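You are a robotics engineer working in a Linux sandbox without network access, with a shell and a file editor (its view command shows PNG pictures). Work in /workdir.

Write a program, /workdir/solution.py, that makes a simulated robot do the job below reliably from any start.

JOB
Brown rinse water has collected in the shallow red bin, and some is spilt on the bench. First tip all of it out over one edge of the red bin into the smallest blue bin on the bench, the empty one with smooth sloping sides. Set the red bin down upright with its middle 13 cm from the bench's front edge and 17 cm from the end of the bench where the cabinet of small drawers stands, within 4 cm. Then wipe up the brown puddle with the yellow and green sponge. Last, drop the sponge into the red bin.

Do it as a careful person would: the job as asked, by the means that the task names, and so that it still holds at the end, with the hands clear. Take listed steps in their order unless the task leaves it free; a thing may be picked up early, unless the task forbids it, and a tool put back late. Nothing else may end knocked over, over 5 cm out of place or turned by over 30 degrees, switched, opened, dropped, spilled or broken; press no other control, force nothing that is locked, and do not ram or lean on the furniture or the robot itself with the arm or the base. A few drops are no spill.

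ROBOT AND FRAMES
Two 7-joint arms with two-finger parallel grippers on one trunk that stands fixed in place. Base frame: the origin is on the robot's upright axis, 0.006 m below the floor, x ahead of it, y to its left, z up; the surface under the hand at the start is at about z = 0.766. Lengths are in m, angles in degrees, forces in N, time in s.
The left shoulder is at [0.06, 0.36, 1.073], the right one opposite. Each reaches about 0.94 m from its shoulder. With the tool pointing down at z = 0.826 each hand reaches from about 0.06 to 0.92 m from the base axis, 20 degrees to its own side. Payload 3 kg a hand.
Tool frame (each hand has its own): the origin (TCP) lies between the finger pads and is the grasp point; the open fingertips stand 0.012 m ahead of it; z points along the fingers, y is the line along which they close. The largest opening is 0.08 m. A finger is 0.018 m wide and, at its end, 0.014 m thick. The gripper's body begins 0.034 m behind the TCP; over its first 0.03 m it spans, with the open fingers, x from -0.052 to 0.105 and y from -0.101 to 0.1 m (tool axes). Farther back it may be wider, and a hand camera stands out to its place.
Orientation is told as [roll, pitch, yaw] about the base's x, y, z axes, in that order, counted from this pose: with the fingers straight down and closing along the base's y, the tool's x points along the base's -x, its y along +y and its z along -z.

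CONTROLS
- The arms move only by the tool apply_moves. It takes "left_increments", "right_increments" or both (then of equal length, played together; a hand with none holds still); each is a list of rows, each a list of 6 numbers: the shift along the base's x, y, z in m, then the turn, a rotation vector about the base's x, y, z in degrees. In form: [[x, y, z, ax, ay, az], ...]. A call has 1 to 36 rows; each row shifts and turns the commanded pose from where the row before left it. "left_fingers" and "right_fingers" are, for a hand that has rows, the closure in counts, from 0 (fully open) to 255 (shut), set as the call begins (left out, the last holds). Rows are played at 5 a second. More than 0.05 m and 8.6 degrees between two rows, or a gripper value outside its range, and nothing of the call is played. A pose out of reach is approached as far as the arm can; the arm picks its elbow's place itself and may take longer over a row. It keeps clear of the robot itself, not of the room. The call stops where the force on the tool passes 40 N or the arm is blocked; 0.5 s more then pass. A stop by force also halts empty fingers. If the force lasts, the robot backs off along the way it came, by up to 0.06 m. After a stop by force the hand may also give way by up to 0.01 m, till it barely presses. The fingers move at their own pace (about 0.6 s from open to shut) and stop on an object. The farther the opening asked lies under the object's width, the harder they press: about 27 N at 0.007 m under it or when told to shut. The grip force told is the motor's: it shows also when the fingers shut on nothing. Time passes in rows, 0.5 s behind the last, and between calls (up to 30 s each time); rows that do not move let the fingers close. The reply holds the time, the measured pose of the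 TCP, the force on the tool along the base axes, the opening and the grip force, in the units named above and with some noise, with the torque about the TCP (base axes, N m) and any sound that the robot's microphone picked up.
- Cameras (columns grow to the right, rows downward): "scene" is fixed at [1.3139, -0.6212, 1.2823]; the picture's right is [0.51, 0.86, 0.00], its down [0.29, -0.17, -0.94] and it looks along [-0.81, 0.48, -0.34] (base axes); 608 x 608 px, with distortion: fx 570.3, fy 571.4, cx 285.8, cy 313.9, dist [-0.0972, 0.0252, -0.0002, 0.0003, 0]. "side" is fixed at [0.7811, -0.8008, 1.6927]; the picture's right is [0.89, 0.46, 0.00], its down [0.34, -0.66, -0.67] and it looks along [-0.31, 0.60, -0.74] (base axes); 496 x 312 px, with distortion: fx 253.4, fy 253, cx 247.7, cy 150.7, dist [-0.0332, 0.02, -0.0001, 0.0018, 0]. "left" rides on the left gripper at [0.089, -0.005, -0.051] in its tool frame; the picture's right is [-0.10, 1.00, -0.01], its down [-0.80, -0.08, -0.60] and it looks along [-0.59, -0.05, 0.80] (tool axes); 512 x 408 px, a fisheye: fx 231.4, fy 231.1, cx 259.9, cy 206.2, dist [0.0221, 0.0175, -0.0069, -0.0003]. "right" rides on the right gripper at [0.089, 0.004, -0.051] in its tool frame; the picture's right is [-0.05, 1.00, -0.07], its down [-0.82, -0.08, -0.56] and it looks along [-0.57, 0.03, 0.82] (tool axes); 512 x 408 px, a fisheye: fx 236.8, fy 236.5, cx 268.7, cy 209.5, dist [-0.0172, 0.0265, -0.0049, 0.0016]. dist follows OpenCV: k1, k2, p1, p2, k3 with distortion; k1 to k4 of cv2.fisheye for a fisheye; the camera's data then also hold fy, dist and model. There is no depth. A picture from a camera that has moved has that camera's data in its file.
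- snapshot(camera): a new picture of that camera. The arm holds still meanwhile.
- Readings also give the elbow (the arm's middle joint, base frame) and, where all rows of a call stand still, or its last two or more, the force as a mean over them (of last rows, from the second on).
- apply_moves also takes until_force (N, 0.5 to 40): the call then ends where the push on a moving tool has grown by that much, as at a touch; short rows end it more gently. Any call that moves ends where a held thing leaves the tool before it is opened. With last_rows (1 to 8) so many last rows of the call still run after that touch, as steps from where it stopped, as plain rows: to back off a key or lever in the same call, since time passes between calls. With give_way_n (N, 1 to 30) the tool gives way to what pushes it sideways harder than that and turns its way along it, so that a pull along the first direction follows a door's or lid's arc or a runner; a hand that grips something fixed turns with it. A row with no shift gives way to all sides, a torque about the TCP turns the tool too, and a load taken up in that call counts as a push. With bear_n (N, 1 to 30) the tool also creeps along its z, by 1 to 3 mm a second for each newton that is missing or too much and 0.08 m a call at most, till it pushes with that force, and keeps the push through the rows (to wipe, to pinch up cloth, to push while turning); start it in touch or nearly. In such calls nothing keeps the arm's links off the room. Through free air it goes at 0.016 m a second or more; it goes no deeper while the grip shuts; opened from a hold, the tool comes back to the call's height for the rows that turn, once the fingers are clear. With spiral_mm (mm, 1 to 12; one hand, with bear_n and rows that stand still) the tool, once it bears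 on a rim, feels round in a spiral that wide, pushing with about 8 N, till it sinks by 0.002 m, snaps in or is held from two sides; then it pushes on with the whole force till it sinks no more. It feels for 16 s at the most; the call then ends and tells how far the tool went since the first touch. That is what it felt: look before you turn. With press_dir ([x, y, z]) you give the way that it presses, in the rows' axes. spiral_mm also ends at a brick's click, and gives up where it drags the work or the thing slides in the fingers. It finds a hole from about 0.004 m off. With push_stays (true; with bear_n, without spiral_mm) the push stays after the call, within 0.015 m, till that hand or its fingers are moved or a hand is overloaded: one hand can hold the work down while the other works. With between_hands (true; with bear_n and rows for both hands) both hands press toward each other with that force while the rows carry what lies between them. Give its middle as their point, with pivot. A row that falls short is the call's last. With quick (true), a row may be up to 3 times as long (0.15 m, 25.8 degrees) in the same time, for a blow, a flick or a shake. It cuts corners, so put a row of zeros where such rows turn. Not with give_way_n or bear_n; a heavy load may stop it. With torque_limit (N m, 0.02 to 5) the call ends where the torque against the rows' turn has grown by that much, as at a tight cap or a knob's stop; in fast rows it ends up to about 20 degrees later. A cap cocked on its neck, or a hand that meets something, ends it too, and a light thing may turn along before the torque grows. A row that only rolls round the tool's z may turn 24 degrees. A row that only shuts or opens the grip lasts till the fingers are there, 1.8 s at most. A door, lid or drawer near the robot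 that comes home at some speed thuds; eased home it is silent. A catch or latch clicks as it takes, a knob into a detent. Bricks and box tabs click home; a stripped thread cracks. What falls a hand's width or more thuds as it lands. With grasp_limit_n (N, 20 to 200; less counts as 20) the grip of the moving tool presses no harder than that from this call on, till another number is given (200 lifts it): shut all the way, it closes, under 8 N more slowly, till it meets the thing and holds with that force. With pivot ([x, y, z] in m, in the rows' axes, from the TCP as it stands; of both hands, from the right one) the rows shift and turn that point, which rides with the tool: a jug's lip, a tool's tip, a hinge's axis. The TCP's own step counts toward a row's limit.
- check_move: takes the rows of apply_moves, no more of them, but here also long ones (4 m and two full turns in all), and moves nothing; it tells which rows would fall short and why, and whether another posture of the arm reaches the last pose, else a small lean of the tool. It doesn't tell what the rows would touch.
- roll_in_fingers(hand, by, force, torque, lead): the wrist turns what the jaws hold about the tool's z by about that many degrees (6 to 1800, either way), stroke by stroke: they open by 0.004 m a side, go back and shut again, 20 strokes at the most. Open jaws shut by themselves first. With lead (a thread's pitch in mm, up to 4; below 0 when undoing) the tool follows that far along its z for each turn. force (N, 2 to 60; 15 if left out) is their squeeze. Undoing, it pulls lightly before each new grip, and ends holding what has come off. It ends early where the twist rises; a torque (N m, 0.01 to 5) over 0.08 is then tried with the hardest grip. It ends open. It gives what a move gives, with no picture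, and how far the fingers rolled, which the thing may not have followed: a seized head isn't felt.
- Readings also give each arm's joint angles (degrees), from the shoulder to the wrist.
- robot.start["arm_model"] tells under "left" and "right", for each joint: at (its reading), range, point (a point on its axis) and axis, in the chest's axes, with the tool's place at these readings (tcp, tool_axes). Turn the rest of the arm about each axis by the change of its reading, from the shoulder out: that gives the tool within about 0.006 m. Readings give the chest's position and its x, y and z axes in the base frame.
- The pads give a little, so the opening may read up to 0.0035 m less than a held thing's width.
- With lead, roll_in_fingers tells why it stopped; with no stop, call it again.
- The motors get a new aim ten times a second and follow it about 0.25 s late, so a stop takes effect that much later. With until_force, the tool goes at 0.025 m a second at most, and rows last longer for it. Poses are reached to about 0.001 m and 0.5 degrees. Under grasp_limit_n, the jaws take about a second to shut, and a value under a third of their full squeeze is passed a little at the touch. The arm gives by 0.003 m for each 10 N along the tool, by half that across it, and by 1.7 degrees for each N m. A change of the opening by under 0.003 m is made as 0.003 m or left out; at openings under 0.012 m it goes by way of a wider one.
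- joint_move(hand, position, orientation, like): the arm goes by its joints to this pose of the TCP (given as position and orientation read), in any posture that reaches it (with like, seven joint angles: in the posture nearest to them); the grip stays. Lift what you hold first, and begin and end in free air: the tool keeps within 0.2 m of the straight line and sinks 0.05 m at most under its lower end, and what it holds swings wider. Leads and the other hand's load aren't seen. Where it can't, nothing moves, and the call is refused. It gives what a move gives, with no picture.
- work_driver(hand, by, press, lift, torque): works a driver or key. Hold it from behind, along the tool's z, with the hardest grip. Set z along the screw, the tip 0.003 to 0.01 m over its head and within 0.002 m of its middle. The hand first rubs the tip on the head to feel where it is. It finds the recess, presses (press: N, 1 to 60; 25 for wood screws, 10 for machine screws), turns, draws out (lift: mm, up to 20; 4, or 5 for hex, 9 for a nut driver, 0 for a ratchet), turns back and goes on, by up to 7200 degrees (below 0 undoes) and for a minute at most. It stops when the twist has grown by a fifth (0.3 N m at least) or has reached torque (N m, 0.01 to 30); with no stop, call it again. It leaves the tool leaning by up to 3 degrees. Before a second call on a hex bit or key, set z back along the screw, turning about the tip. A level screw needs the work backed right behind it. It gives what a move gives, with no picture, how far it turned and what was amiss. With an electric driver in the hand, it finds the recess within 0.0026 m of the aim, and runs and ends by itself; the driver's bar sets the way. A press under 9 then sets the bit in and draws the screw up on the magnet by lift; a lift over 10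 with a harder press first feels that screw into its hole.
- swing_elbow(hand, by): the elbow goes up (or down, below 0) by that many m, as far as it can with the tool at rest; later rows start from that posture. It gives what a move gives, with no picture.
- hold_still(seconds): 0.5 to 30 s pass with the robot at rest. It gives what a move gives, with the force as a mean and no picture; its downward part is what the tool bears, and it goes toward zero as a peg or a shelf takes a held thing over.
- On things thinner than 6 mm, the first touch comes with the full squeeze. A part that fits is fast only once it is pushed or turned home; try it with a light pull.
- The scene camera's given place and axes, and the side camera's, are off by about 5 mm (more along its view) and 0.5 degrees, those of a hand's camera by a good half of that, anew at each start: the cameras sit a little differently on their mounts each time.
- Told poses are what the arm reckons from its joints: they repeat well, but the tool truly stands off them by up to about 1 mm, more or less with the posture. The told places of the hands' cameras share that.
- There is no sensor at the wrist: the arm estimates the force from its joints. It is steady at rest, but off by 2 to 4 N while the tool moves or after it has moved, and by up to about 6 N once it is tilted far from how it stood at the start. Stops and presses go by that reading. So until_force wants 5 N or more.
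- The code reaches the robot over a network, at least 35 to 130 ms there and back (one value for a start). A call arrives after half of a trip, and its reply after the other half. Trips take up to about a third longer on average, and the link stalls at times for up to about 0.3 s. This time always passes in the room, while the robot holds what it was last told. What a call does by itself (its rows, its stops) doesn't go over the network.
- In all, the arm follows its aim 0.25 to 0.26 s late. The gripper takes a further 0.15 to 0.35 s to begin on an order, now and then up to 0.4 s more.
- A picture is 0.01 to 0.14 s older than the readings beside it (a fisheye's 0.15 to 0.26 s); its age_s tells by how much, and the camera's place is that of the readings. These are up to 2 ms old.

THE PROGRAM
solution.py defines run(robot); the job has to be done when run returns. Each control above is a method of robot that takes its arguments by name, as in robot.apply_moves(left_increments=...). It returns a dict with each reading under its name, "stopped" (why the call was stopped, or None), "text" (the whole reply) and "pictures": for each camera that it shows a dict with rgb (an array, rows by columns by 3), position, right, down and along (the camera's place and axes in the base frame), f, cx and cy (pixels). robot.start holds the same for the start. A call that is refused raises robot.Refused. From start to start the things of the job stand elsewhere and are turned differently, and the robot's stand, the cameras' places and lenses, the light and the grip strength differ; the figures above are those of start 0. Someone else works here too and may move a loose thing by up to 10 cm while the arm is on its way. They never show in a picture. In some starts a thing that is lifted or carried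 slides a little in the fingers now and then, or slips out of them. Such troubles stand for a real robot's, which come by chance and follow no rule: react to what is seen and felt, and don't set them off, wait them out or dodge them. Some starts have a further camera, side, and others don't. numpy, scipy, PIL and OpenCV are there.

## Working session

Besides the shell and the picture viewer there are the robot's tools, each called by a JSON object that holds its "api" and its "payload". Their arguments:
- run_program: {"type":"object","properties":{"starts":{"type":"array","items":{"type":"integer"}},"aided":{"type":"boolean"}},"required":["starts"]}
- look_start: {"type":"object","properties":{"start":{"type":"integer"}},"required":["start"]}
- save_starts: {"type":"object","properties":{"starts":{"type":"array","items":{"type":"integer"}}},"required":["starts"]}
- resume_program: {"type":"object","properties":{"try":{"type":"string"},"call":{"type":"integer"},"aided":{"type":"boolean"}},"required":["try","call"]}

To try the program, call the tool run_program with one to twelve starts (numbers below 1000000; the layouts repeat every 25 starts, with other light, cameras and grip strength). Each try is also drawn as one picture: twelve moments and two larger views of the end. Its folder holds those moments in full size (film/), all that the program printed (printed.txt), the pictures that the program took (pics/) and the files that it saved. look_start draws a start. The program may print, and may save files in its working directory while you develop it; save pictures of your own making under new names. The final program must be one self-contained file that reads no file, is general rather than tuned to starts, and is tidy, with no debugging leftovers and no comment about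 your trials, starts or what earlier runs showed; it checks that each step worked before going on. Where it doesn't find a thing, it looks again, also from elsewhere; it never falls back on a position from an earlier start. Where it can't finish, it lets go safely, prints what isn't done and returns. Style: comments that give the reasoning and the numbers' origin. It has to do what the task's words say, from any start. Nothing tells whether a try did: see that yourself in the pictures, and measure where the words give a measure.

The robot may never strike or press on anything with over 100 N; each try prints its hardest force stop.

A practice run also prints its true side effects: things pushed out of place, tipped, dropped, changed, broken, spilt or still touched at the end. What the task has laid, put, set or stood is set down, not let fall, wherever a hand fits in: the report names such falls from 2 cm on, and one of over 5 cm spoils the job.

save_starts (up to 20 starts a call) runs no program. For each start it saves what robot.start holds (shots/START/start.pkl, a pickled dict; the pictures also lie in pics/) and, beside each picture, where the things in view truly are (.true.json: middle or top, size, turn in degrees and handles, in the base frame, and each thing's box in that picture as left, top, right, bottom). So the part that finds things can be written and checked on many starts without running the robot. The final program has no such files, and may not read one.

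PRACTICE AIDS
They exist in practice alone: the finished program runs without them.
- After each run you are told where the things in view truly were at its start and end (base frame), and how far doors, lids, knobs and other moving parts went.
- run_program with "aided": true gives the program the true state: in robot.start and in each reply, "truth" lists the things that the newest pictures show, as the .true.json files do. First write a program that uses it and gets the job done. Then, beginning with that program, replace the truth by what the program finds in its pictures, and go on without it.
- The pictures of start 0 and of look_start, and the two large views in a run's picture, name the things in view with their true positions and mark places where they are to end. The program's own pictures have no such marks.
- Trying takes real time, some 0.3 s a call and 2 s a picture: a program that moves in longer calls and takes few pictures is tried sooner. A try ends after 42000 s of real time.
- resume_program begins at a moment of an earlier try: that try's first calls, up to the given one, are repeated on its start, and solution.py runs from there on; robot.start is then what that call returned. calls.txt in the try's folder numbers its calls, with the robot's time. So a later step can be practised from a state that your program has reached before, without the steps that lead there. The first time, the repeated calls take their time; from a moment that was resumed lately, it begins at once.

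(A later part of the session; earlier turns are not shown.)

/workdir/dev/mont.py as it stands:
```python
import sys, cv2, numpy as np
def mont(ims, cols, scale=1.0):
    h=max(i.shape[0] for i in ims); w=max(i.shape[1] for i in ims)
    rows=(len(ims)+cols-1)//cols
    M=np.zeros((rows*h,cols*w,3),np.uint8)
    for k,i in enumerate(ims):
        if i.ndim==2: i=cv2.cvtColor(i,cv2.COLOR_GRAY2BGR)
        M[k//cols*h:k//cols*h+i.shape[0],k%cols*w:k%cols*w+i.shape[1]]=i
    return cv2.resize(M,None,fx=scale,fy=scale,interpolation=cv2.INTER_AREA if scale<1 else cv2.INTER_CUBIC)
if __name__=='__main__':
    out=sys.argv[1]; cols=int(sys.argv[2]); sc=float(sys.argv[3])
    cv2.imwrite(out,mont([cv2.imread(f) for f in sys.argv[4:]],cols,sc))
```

View /tmp/a.png

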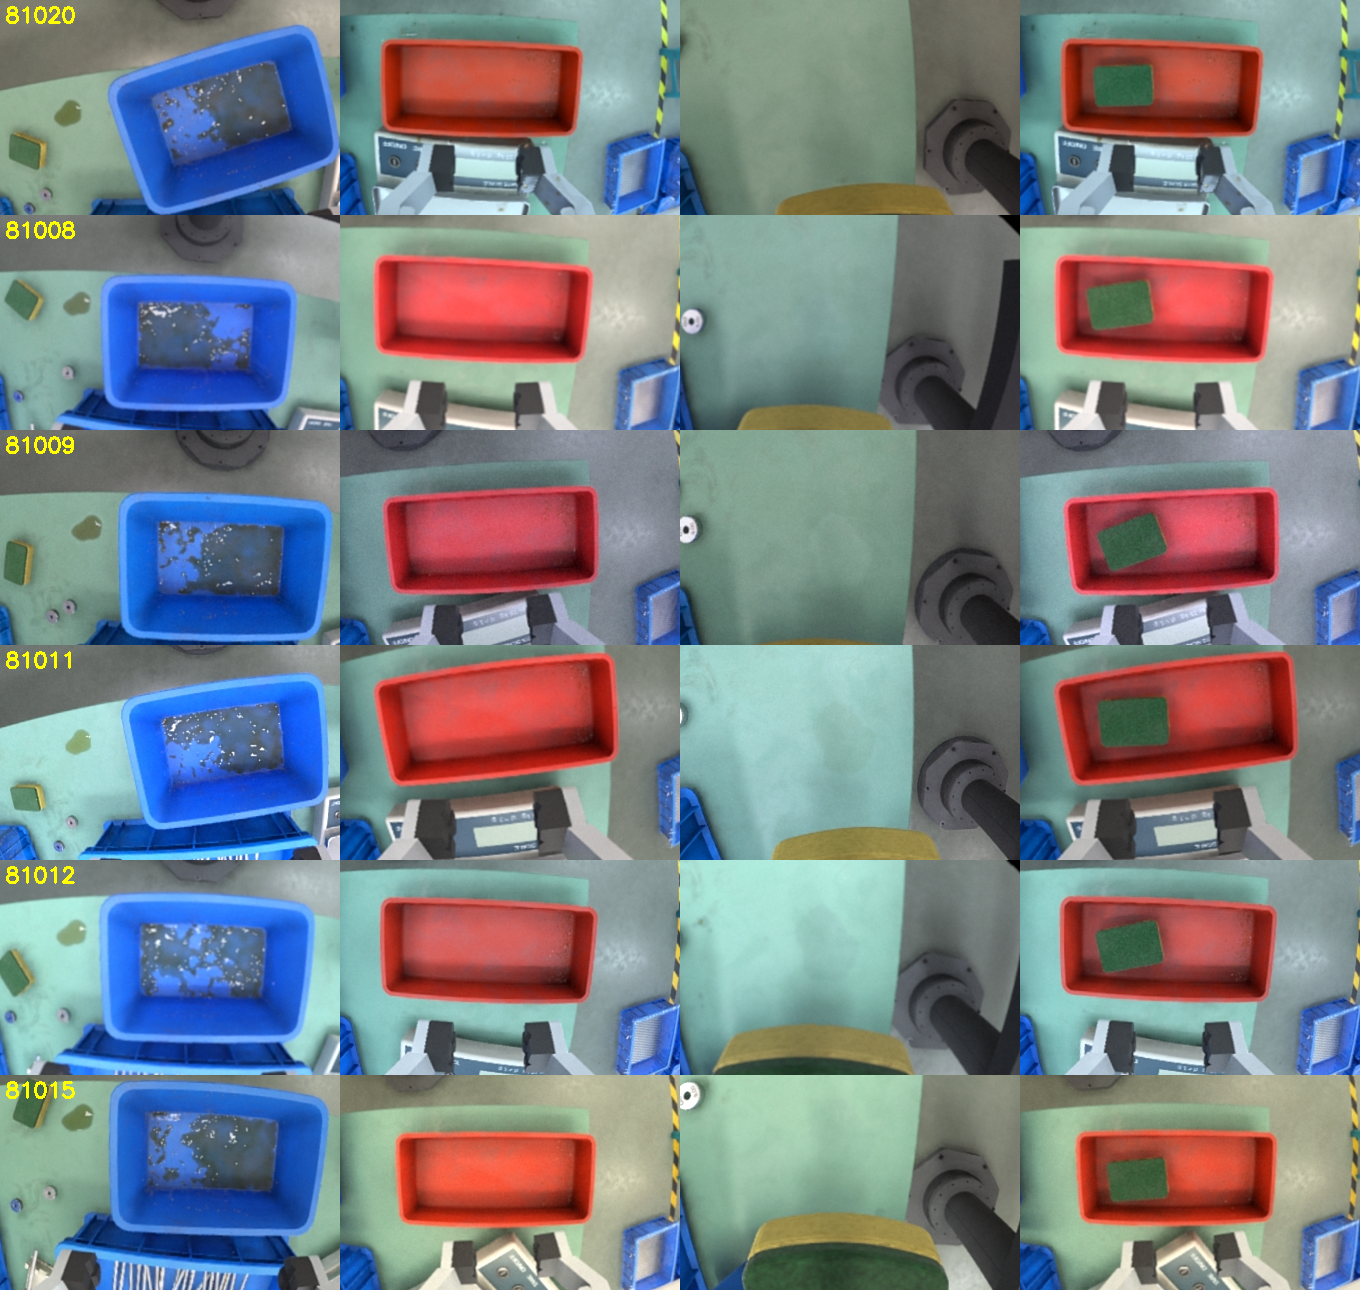

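View /tmp/b.png

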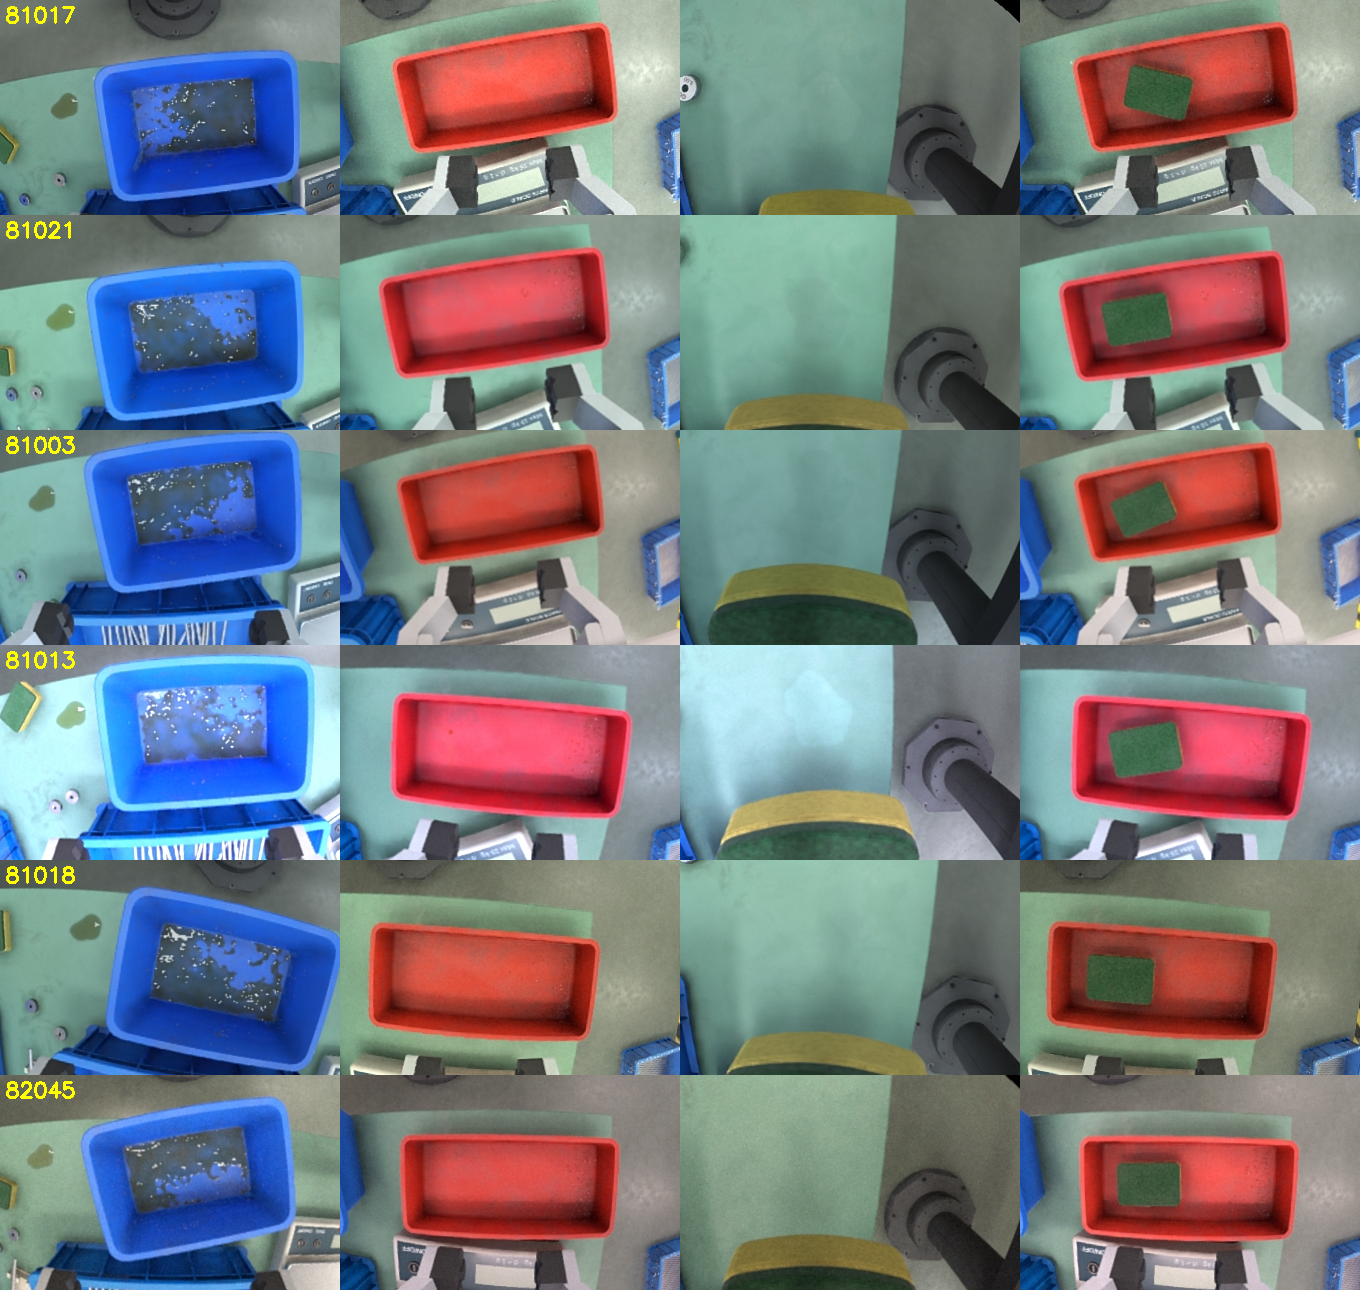

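View /workdir/runs/050_start81020/film.png

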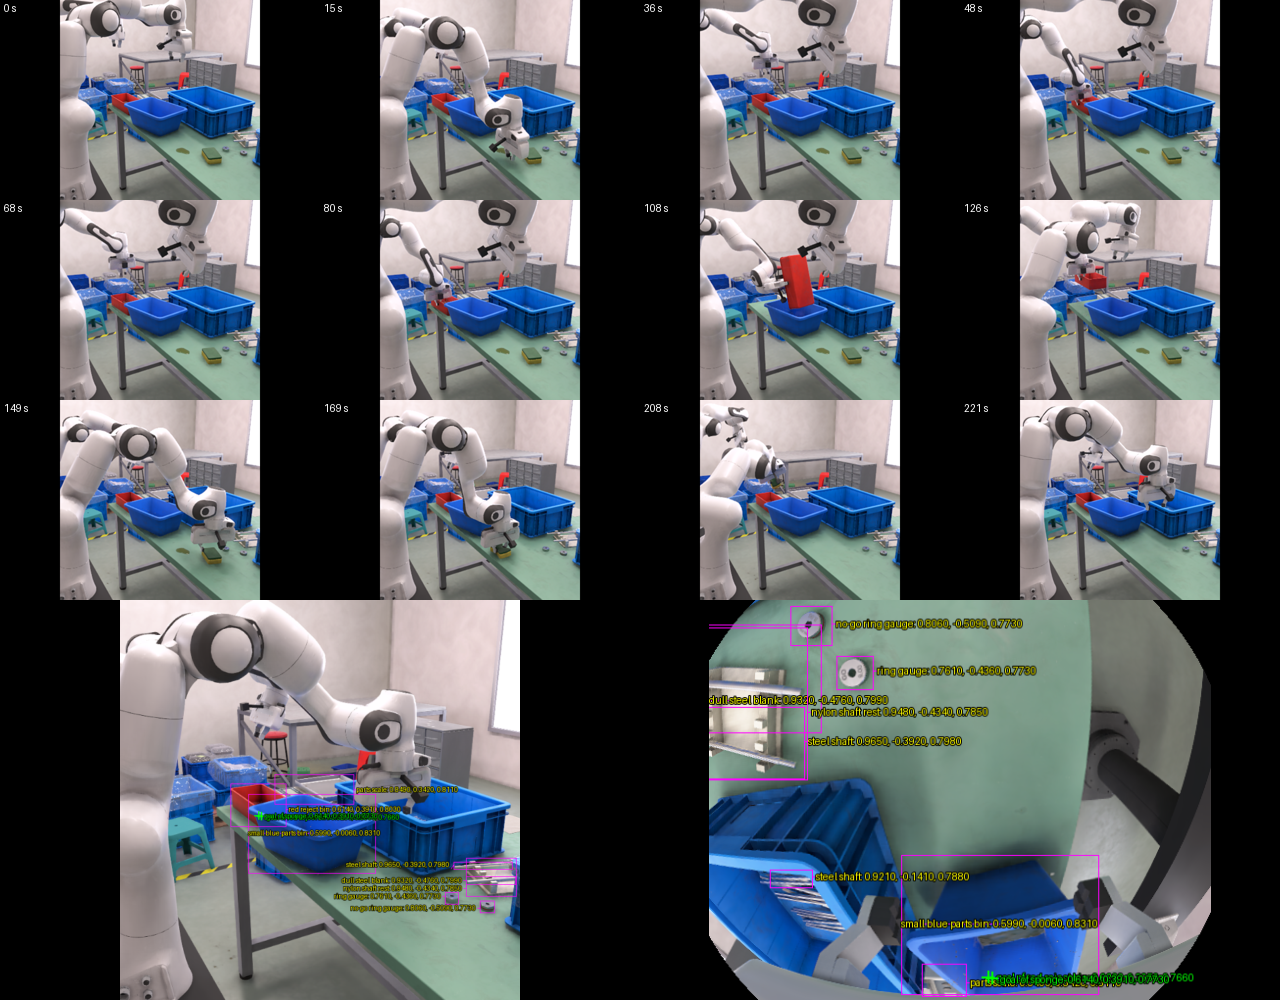

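View /workdir/runs/050_start81015/film.png

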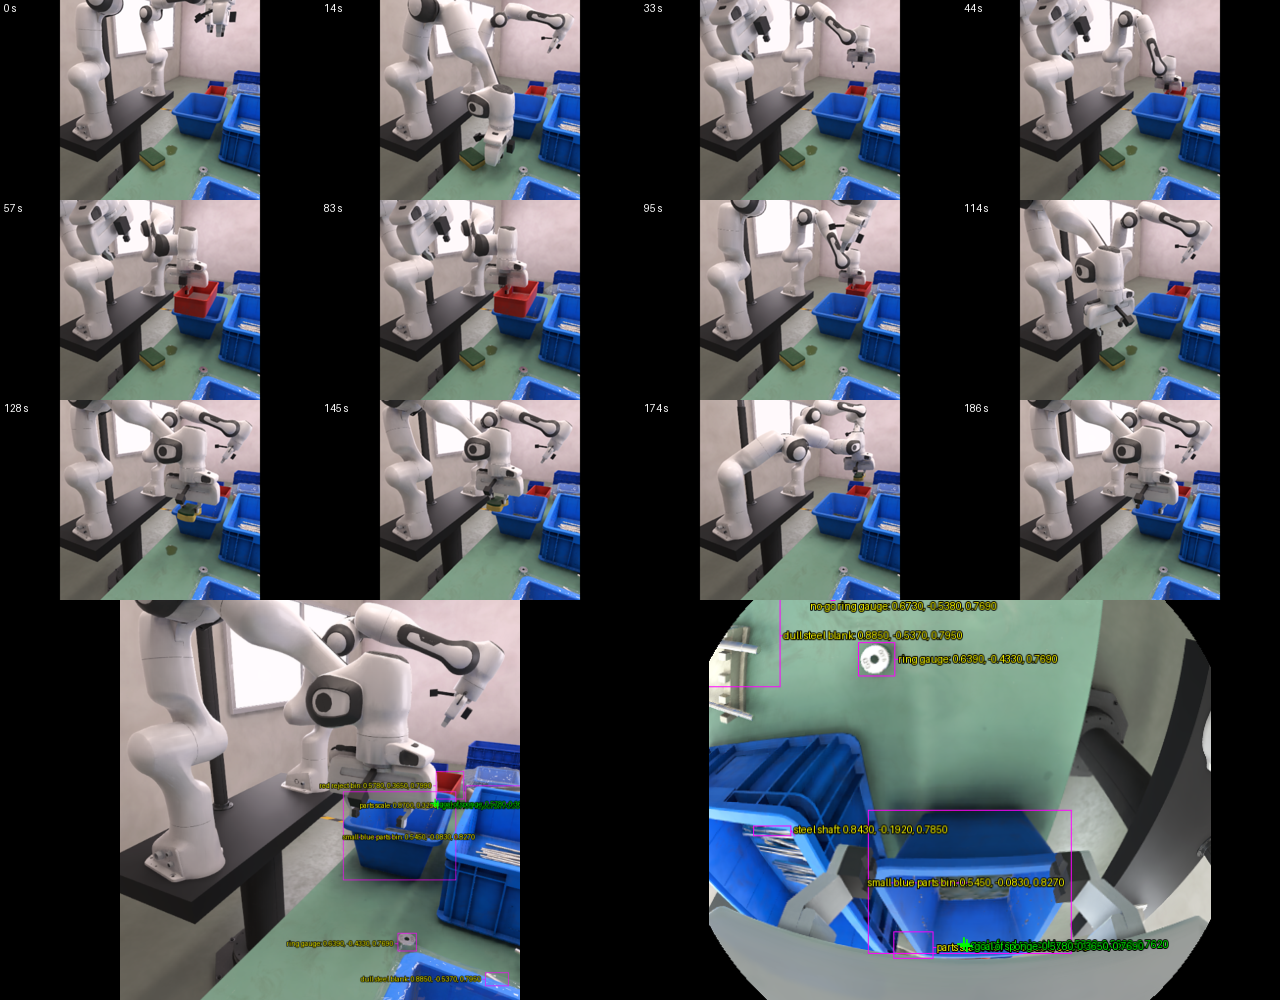

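```bash
cd /workdir; python3 - <<'EOF'
import cv2,glob,sys
sys.path.insert(0,'dev')
from mont import mont
ims=[cv2.resize(cv2.imread(f'runs/050_start{s}/film.png')[600:1000,710:1210],(512,408)) for s in (81011,81012,81013)]
L=sorted(glob.glob('runs/050_start81020/pics/*_left.png')); print([f[-12:] for f in L])
ims+=[cv2.resize(cv2.imread(f)[120:360,110:411],(512,408),interpolation=cv2.INTER_CUBIC) for f in (L[2],L[7],L[-1])]
cv2.imwrite('/tmp/o.png',mont(ims,3,1.0))
EOF
cmp solution.py dev/clean_v4.py && echo final-is-clean
```

```text
['000_left.png', '002_left.png', '017_left.png', '020_left.png', '026_left.png', '028_left.png', '036_left.png', '045_left.png', '047_left.png', '052_left.png', '054_left.png', '062_left.png', '064_left.png', '068_left.png', '078_left.png', '090_left.png', '127_left.png', '135_left.png', '141_left.png', '143_left.png']
final-is-clean
```

View /tmp/o.png

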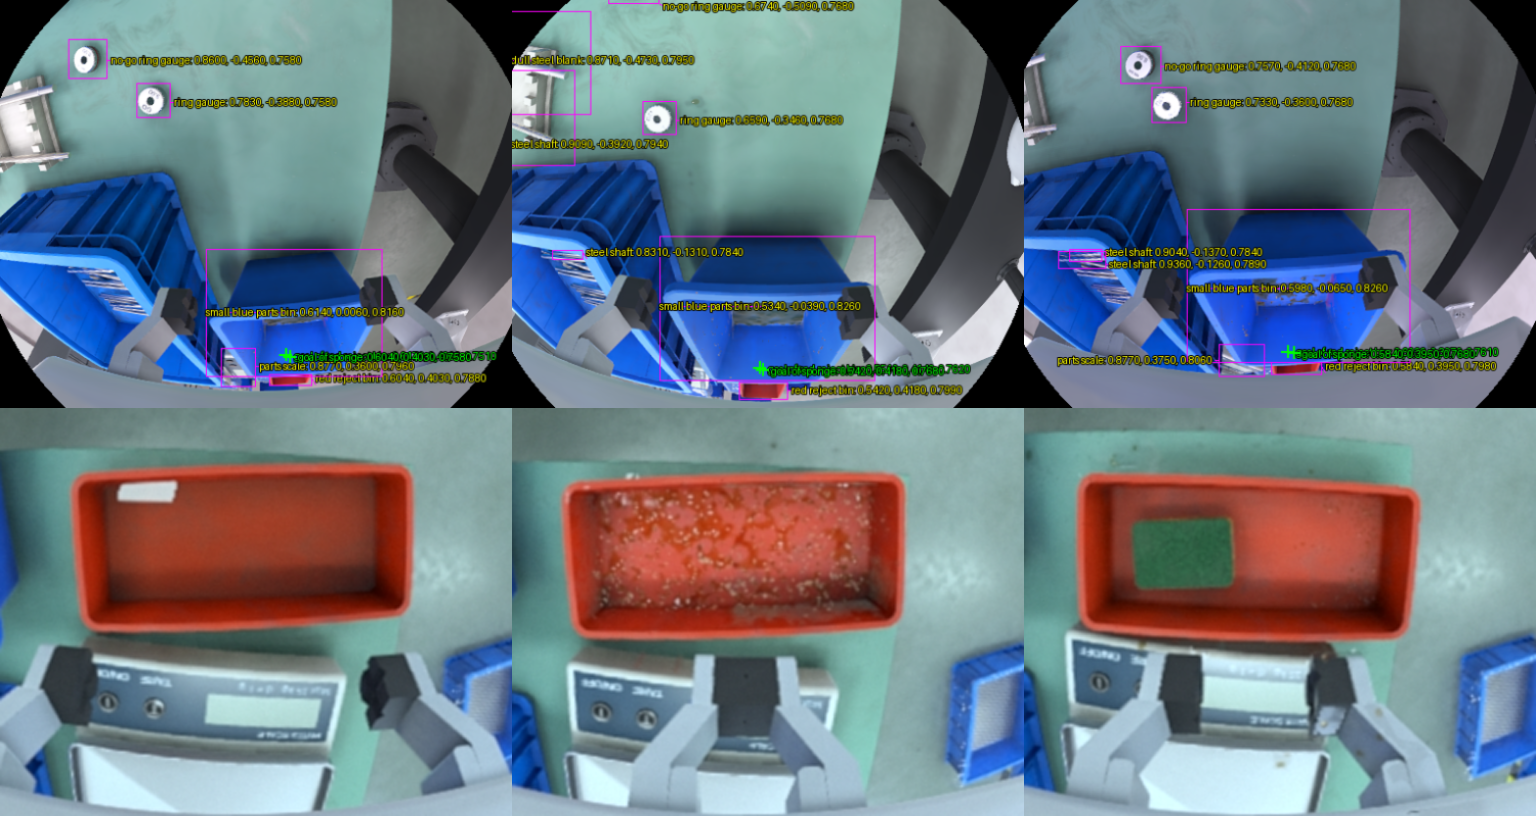

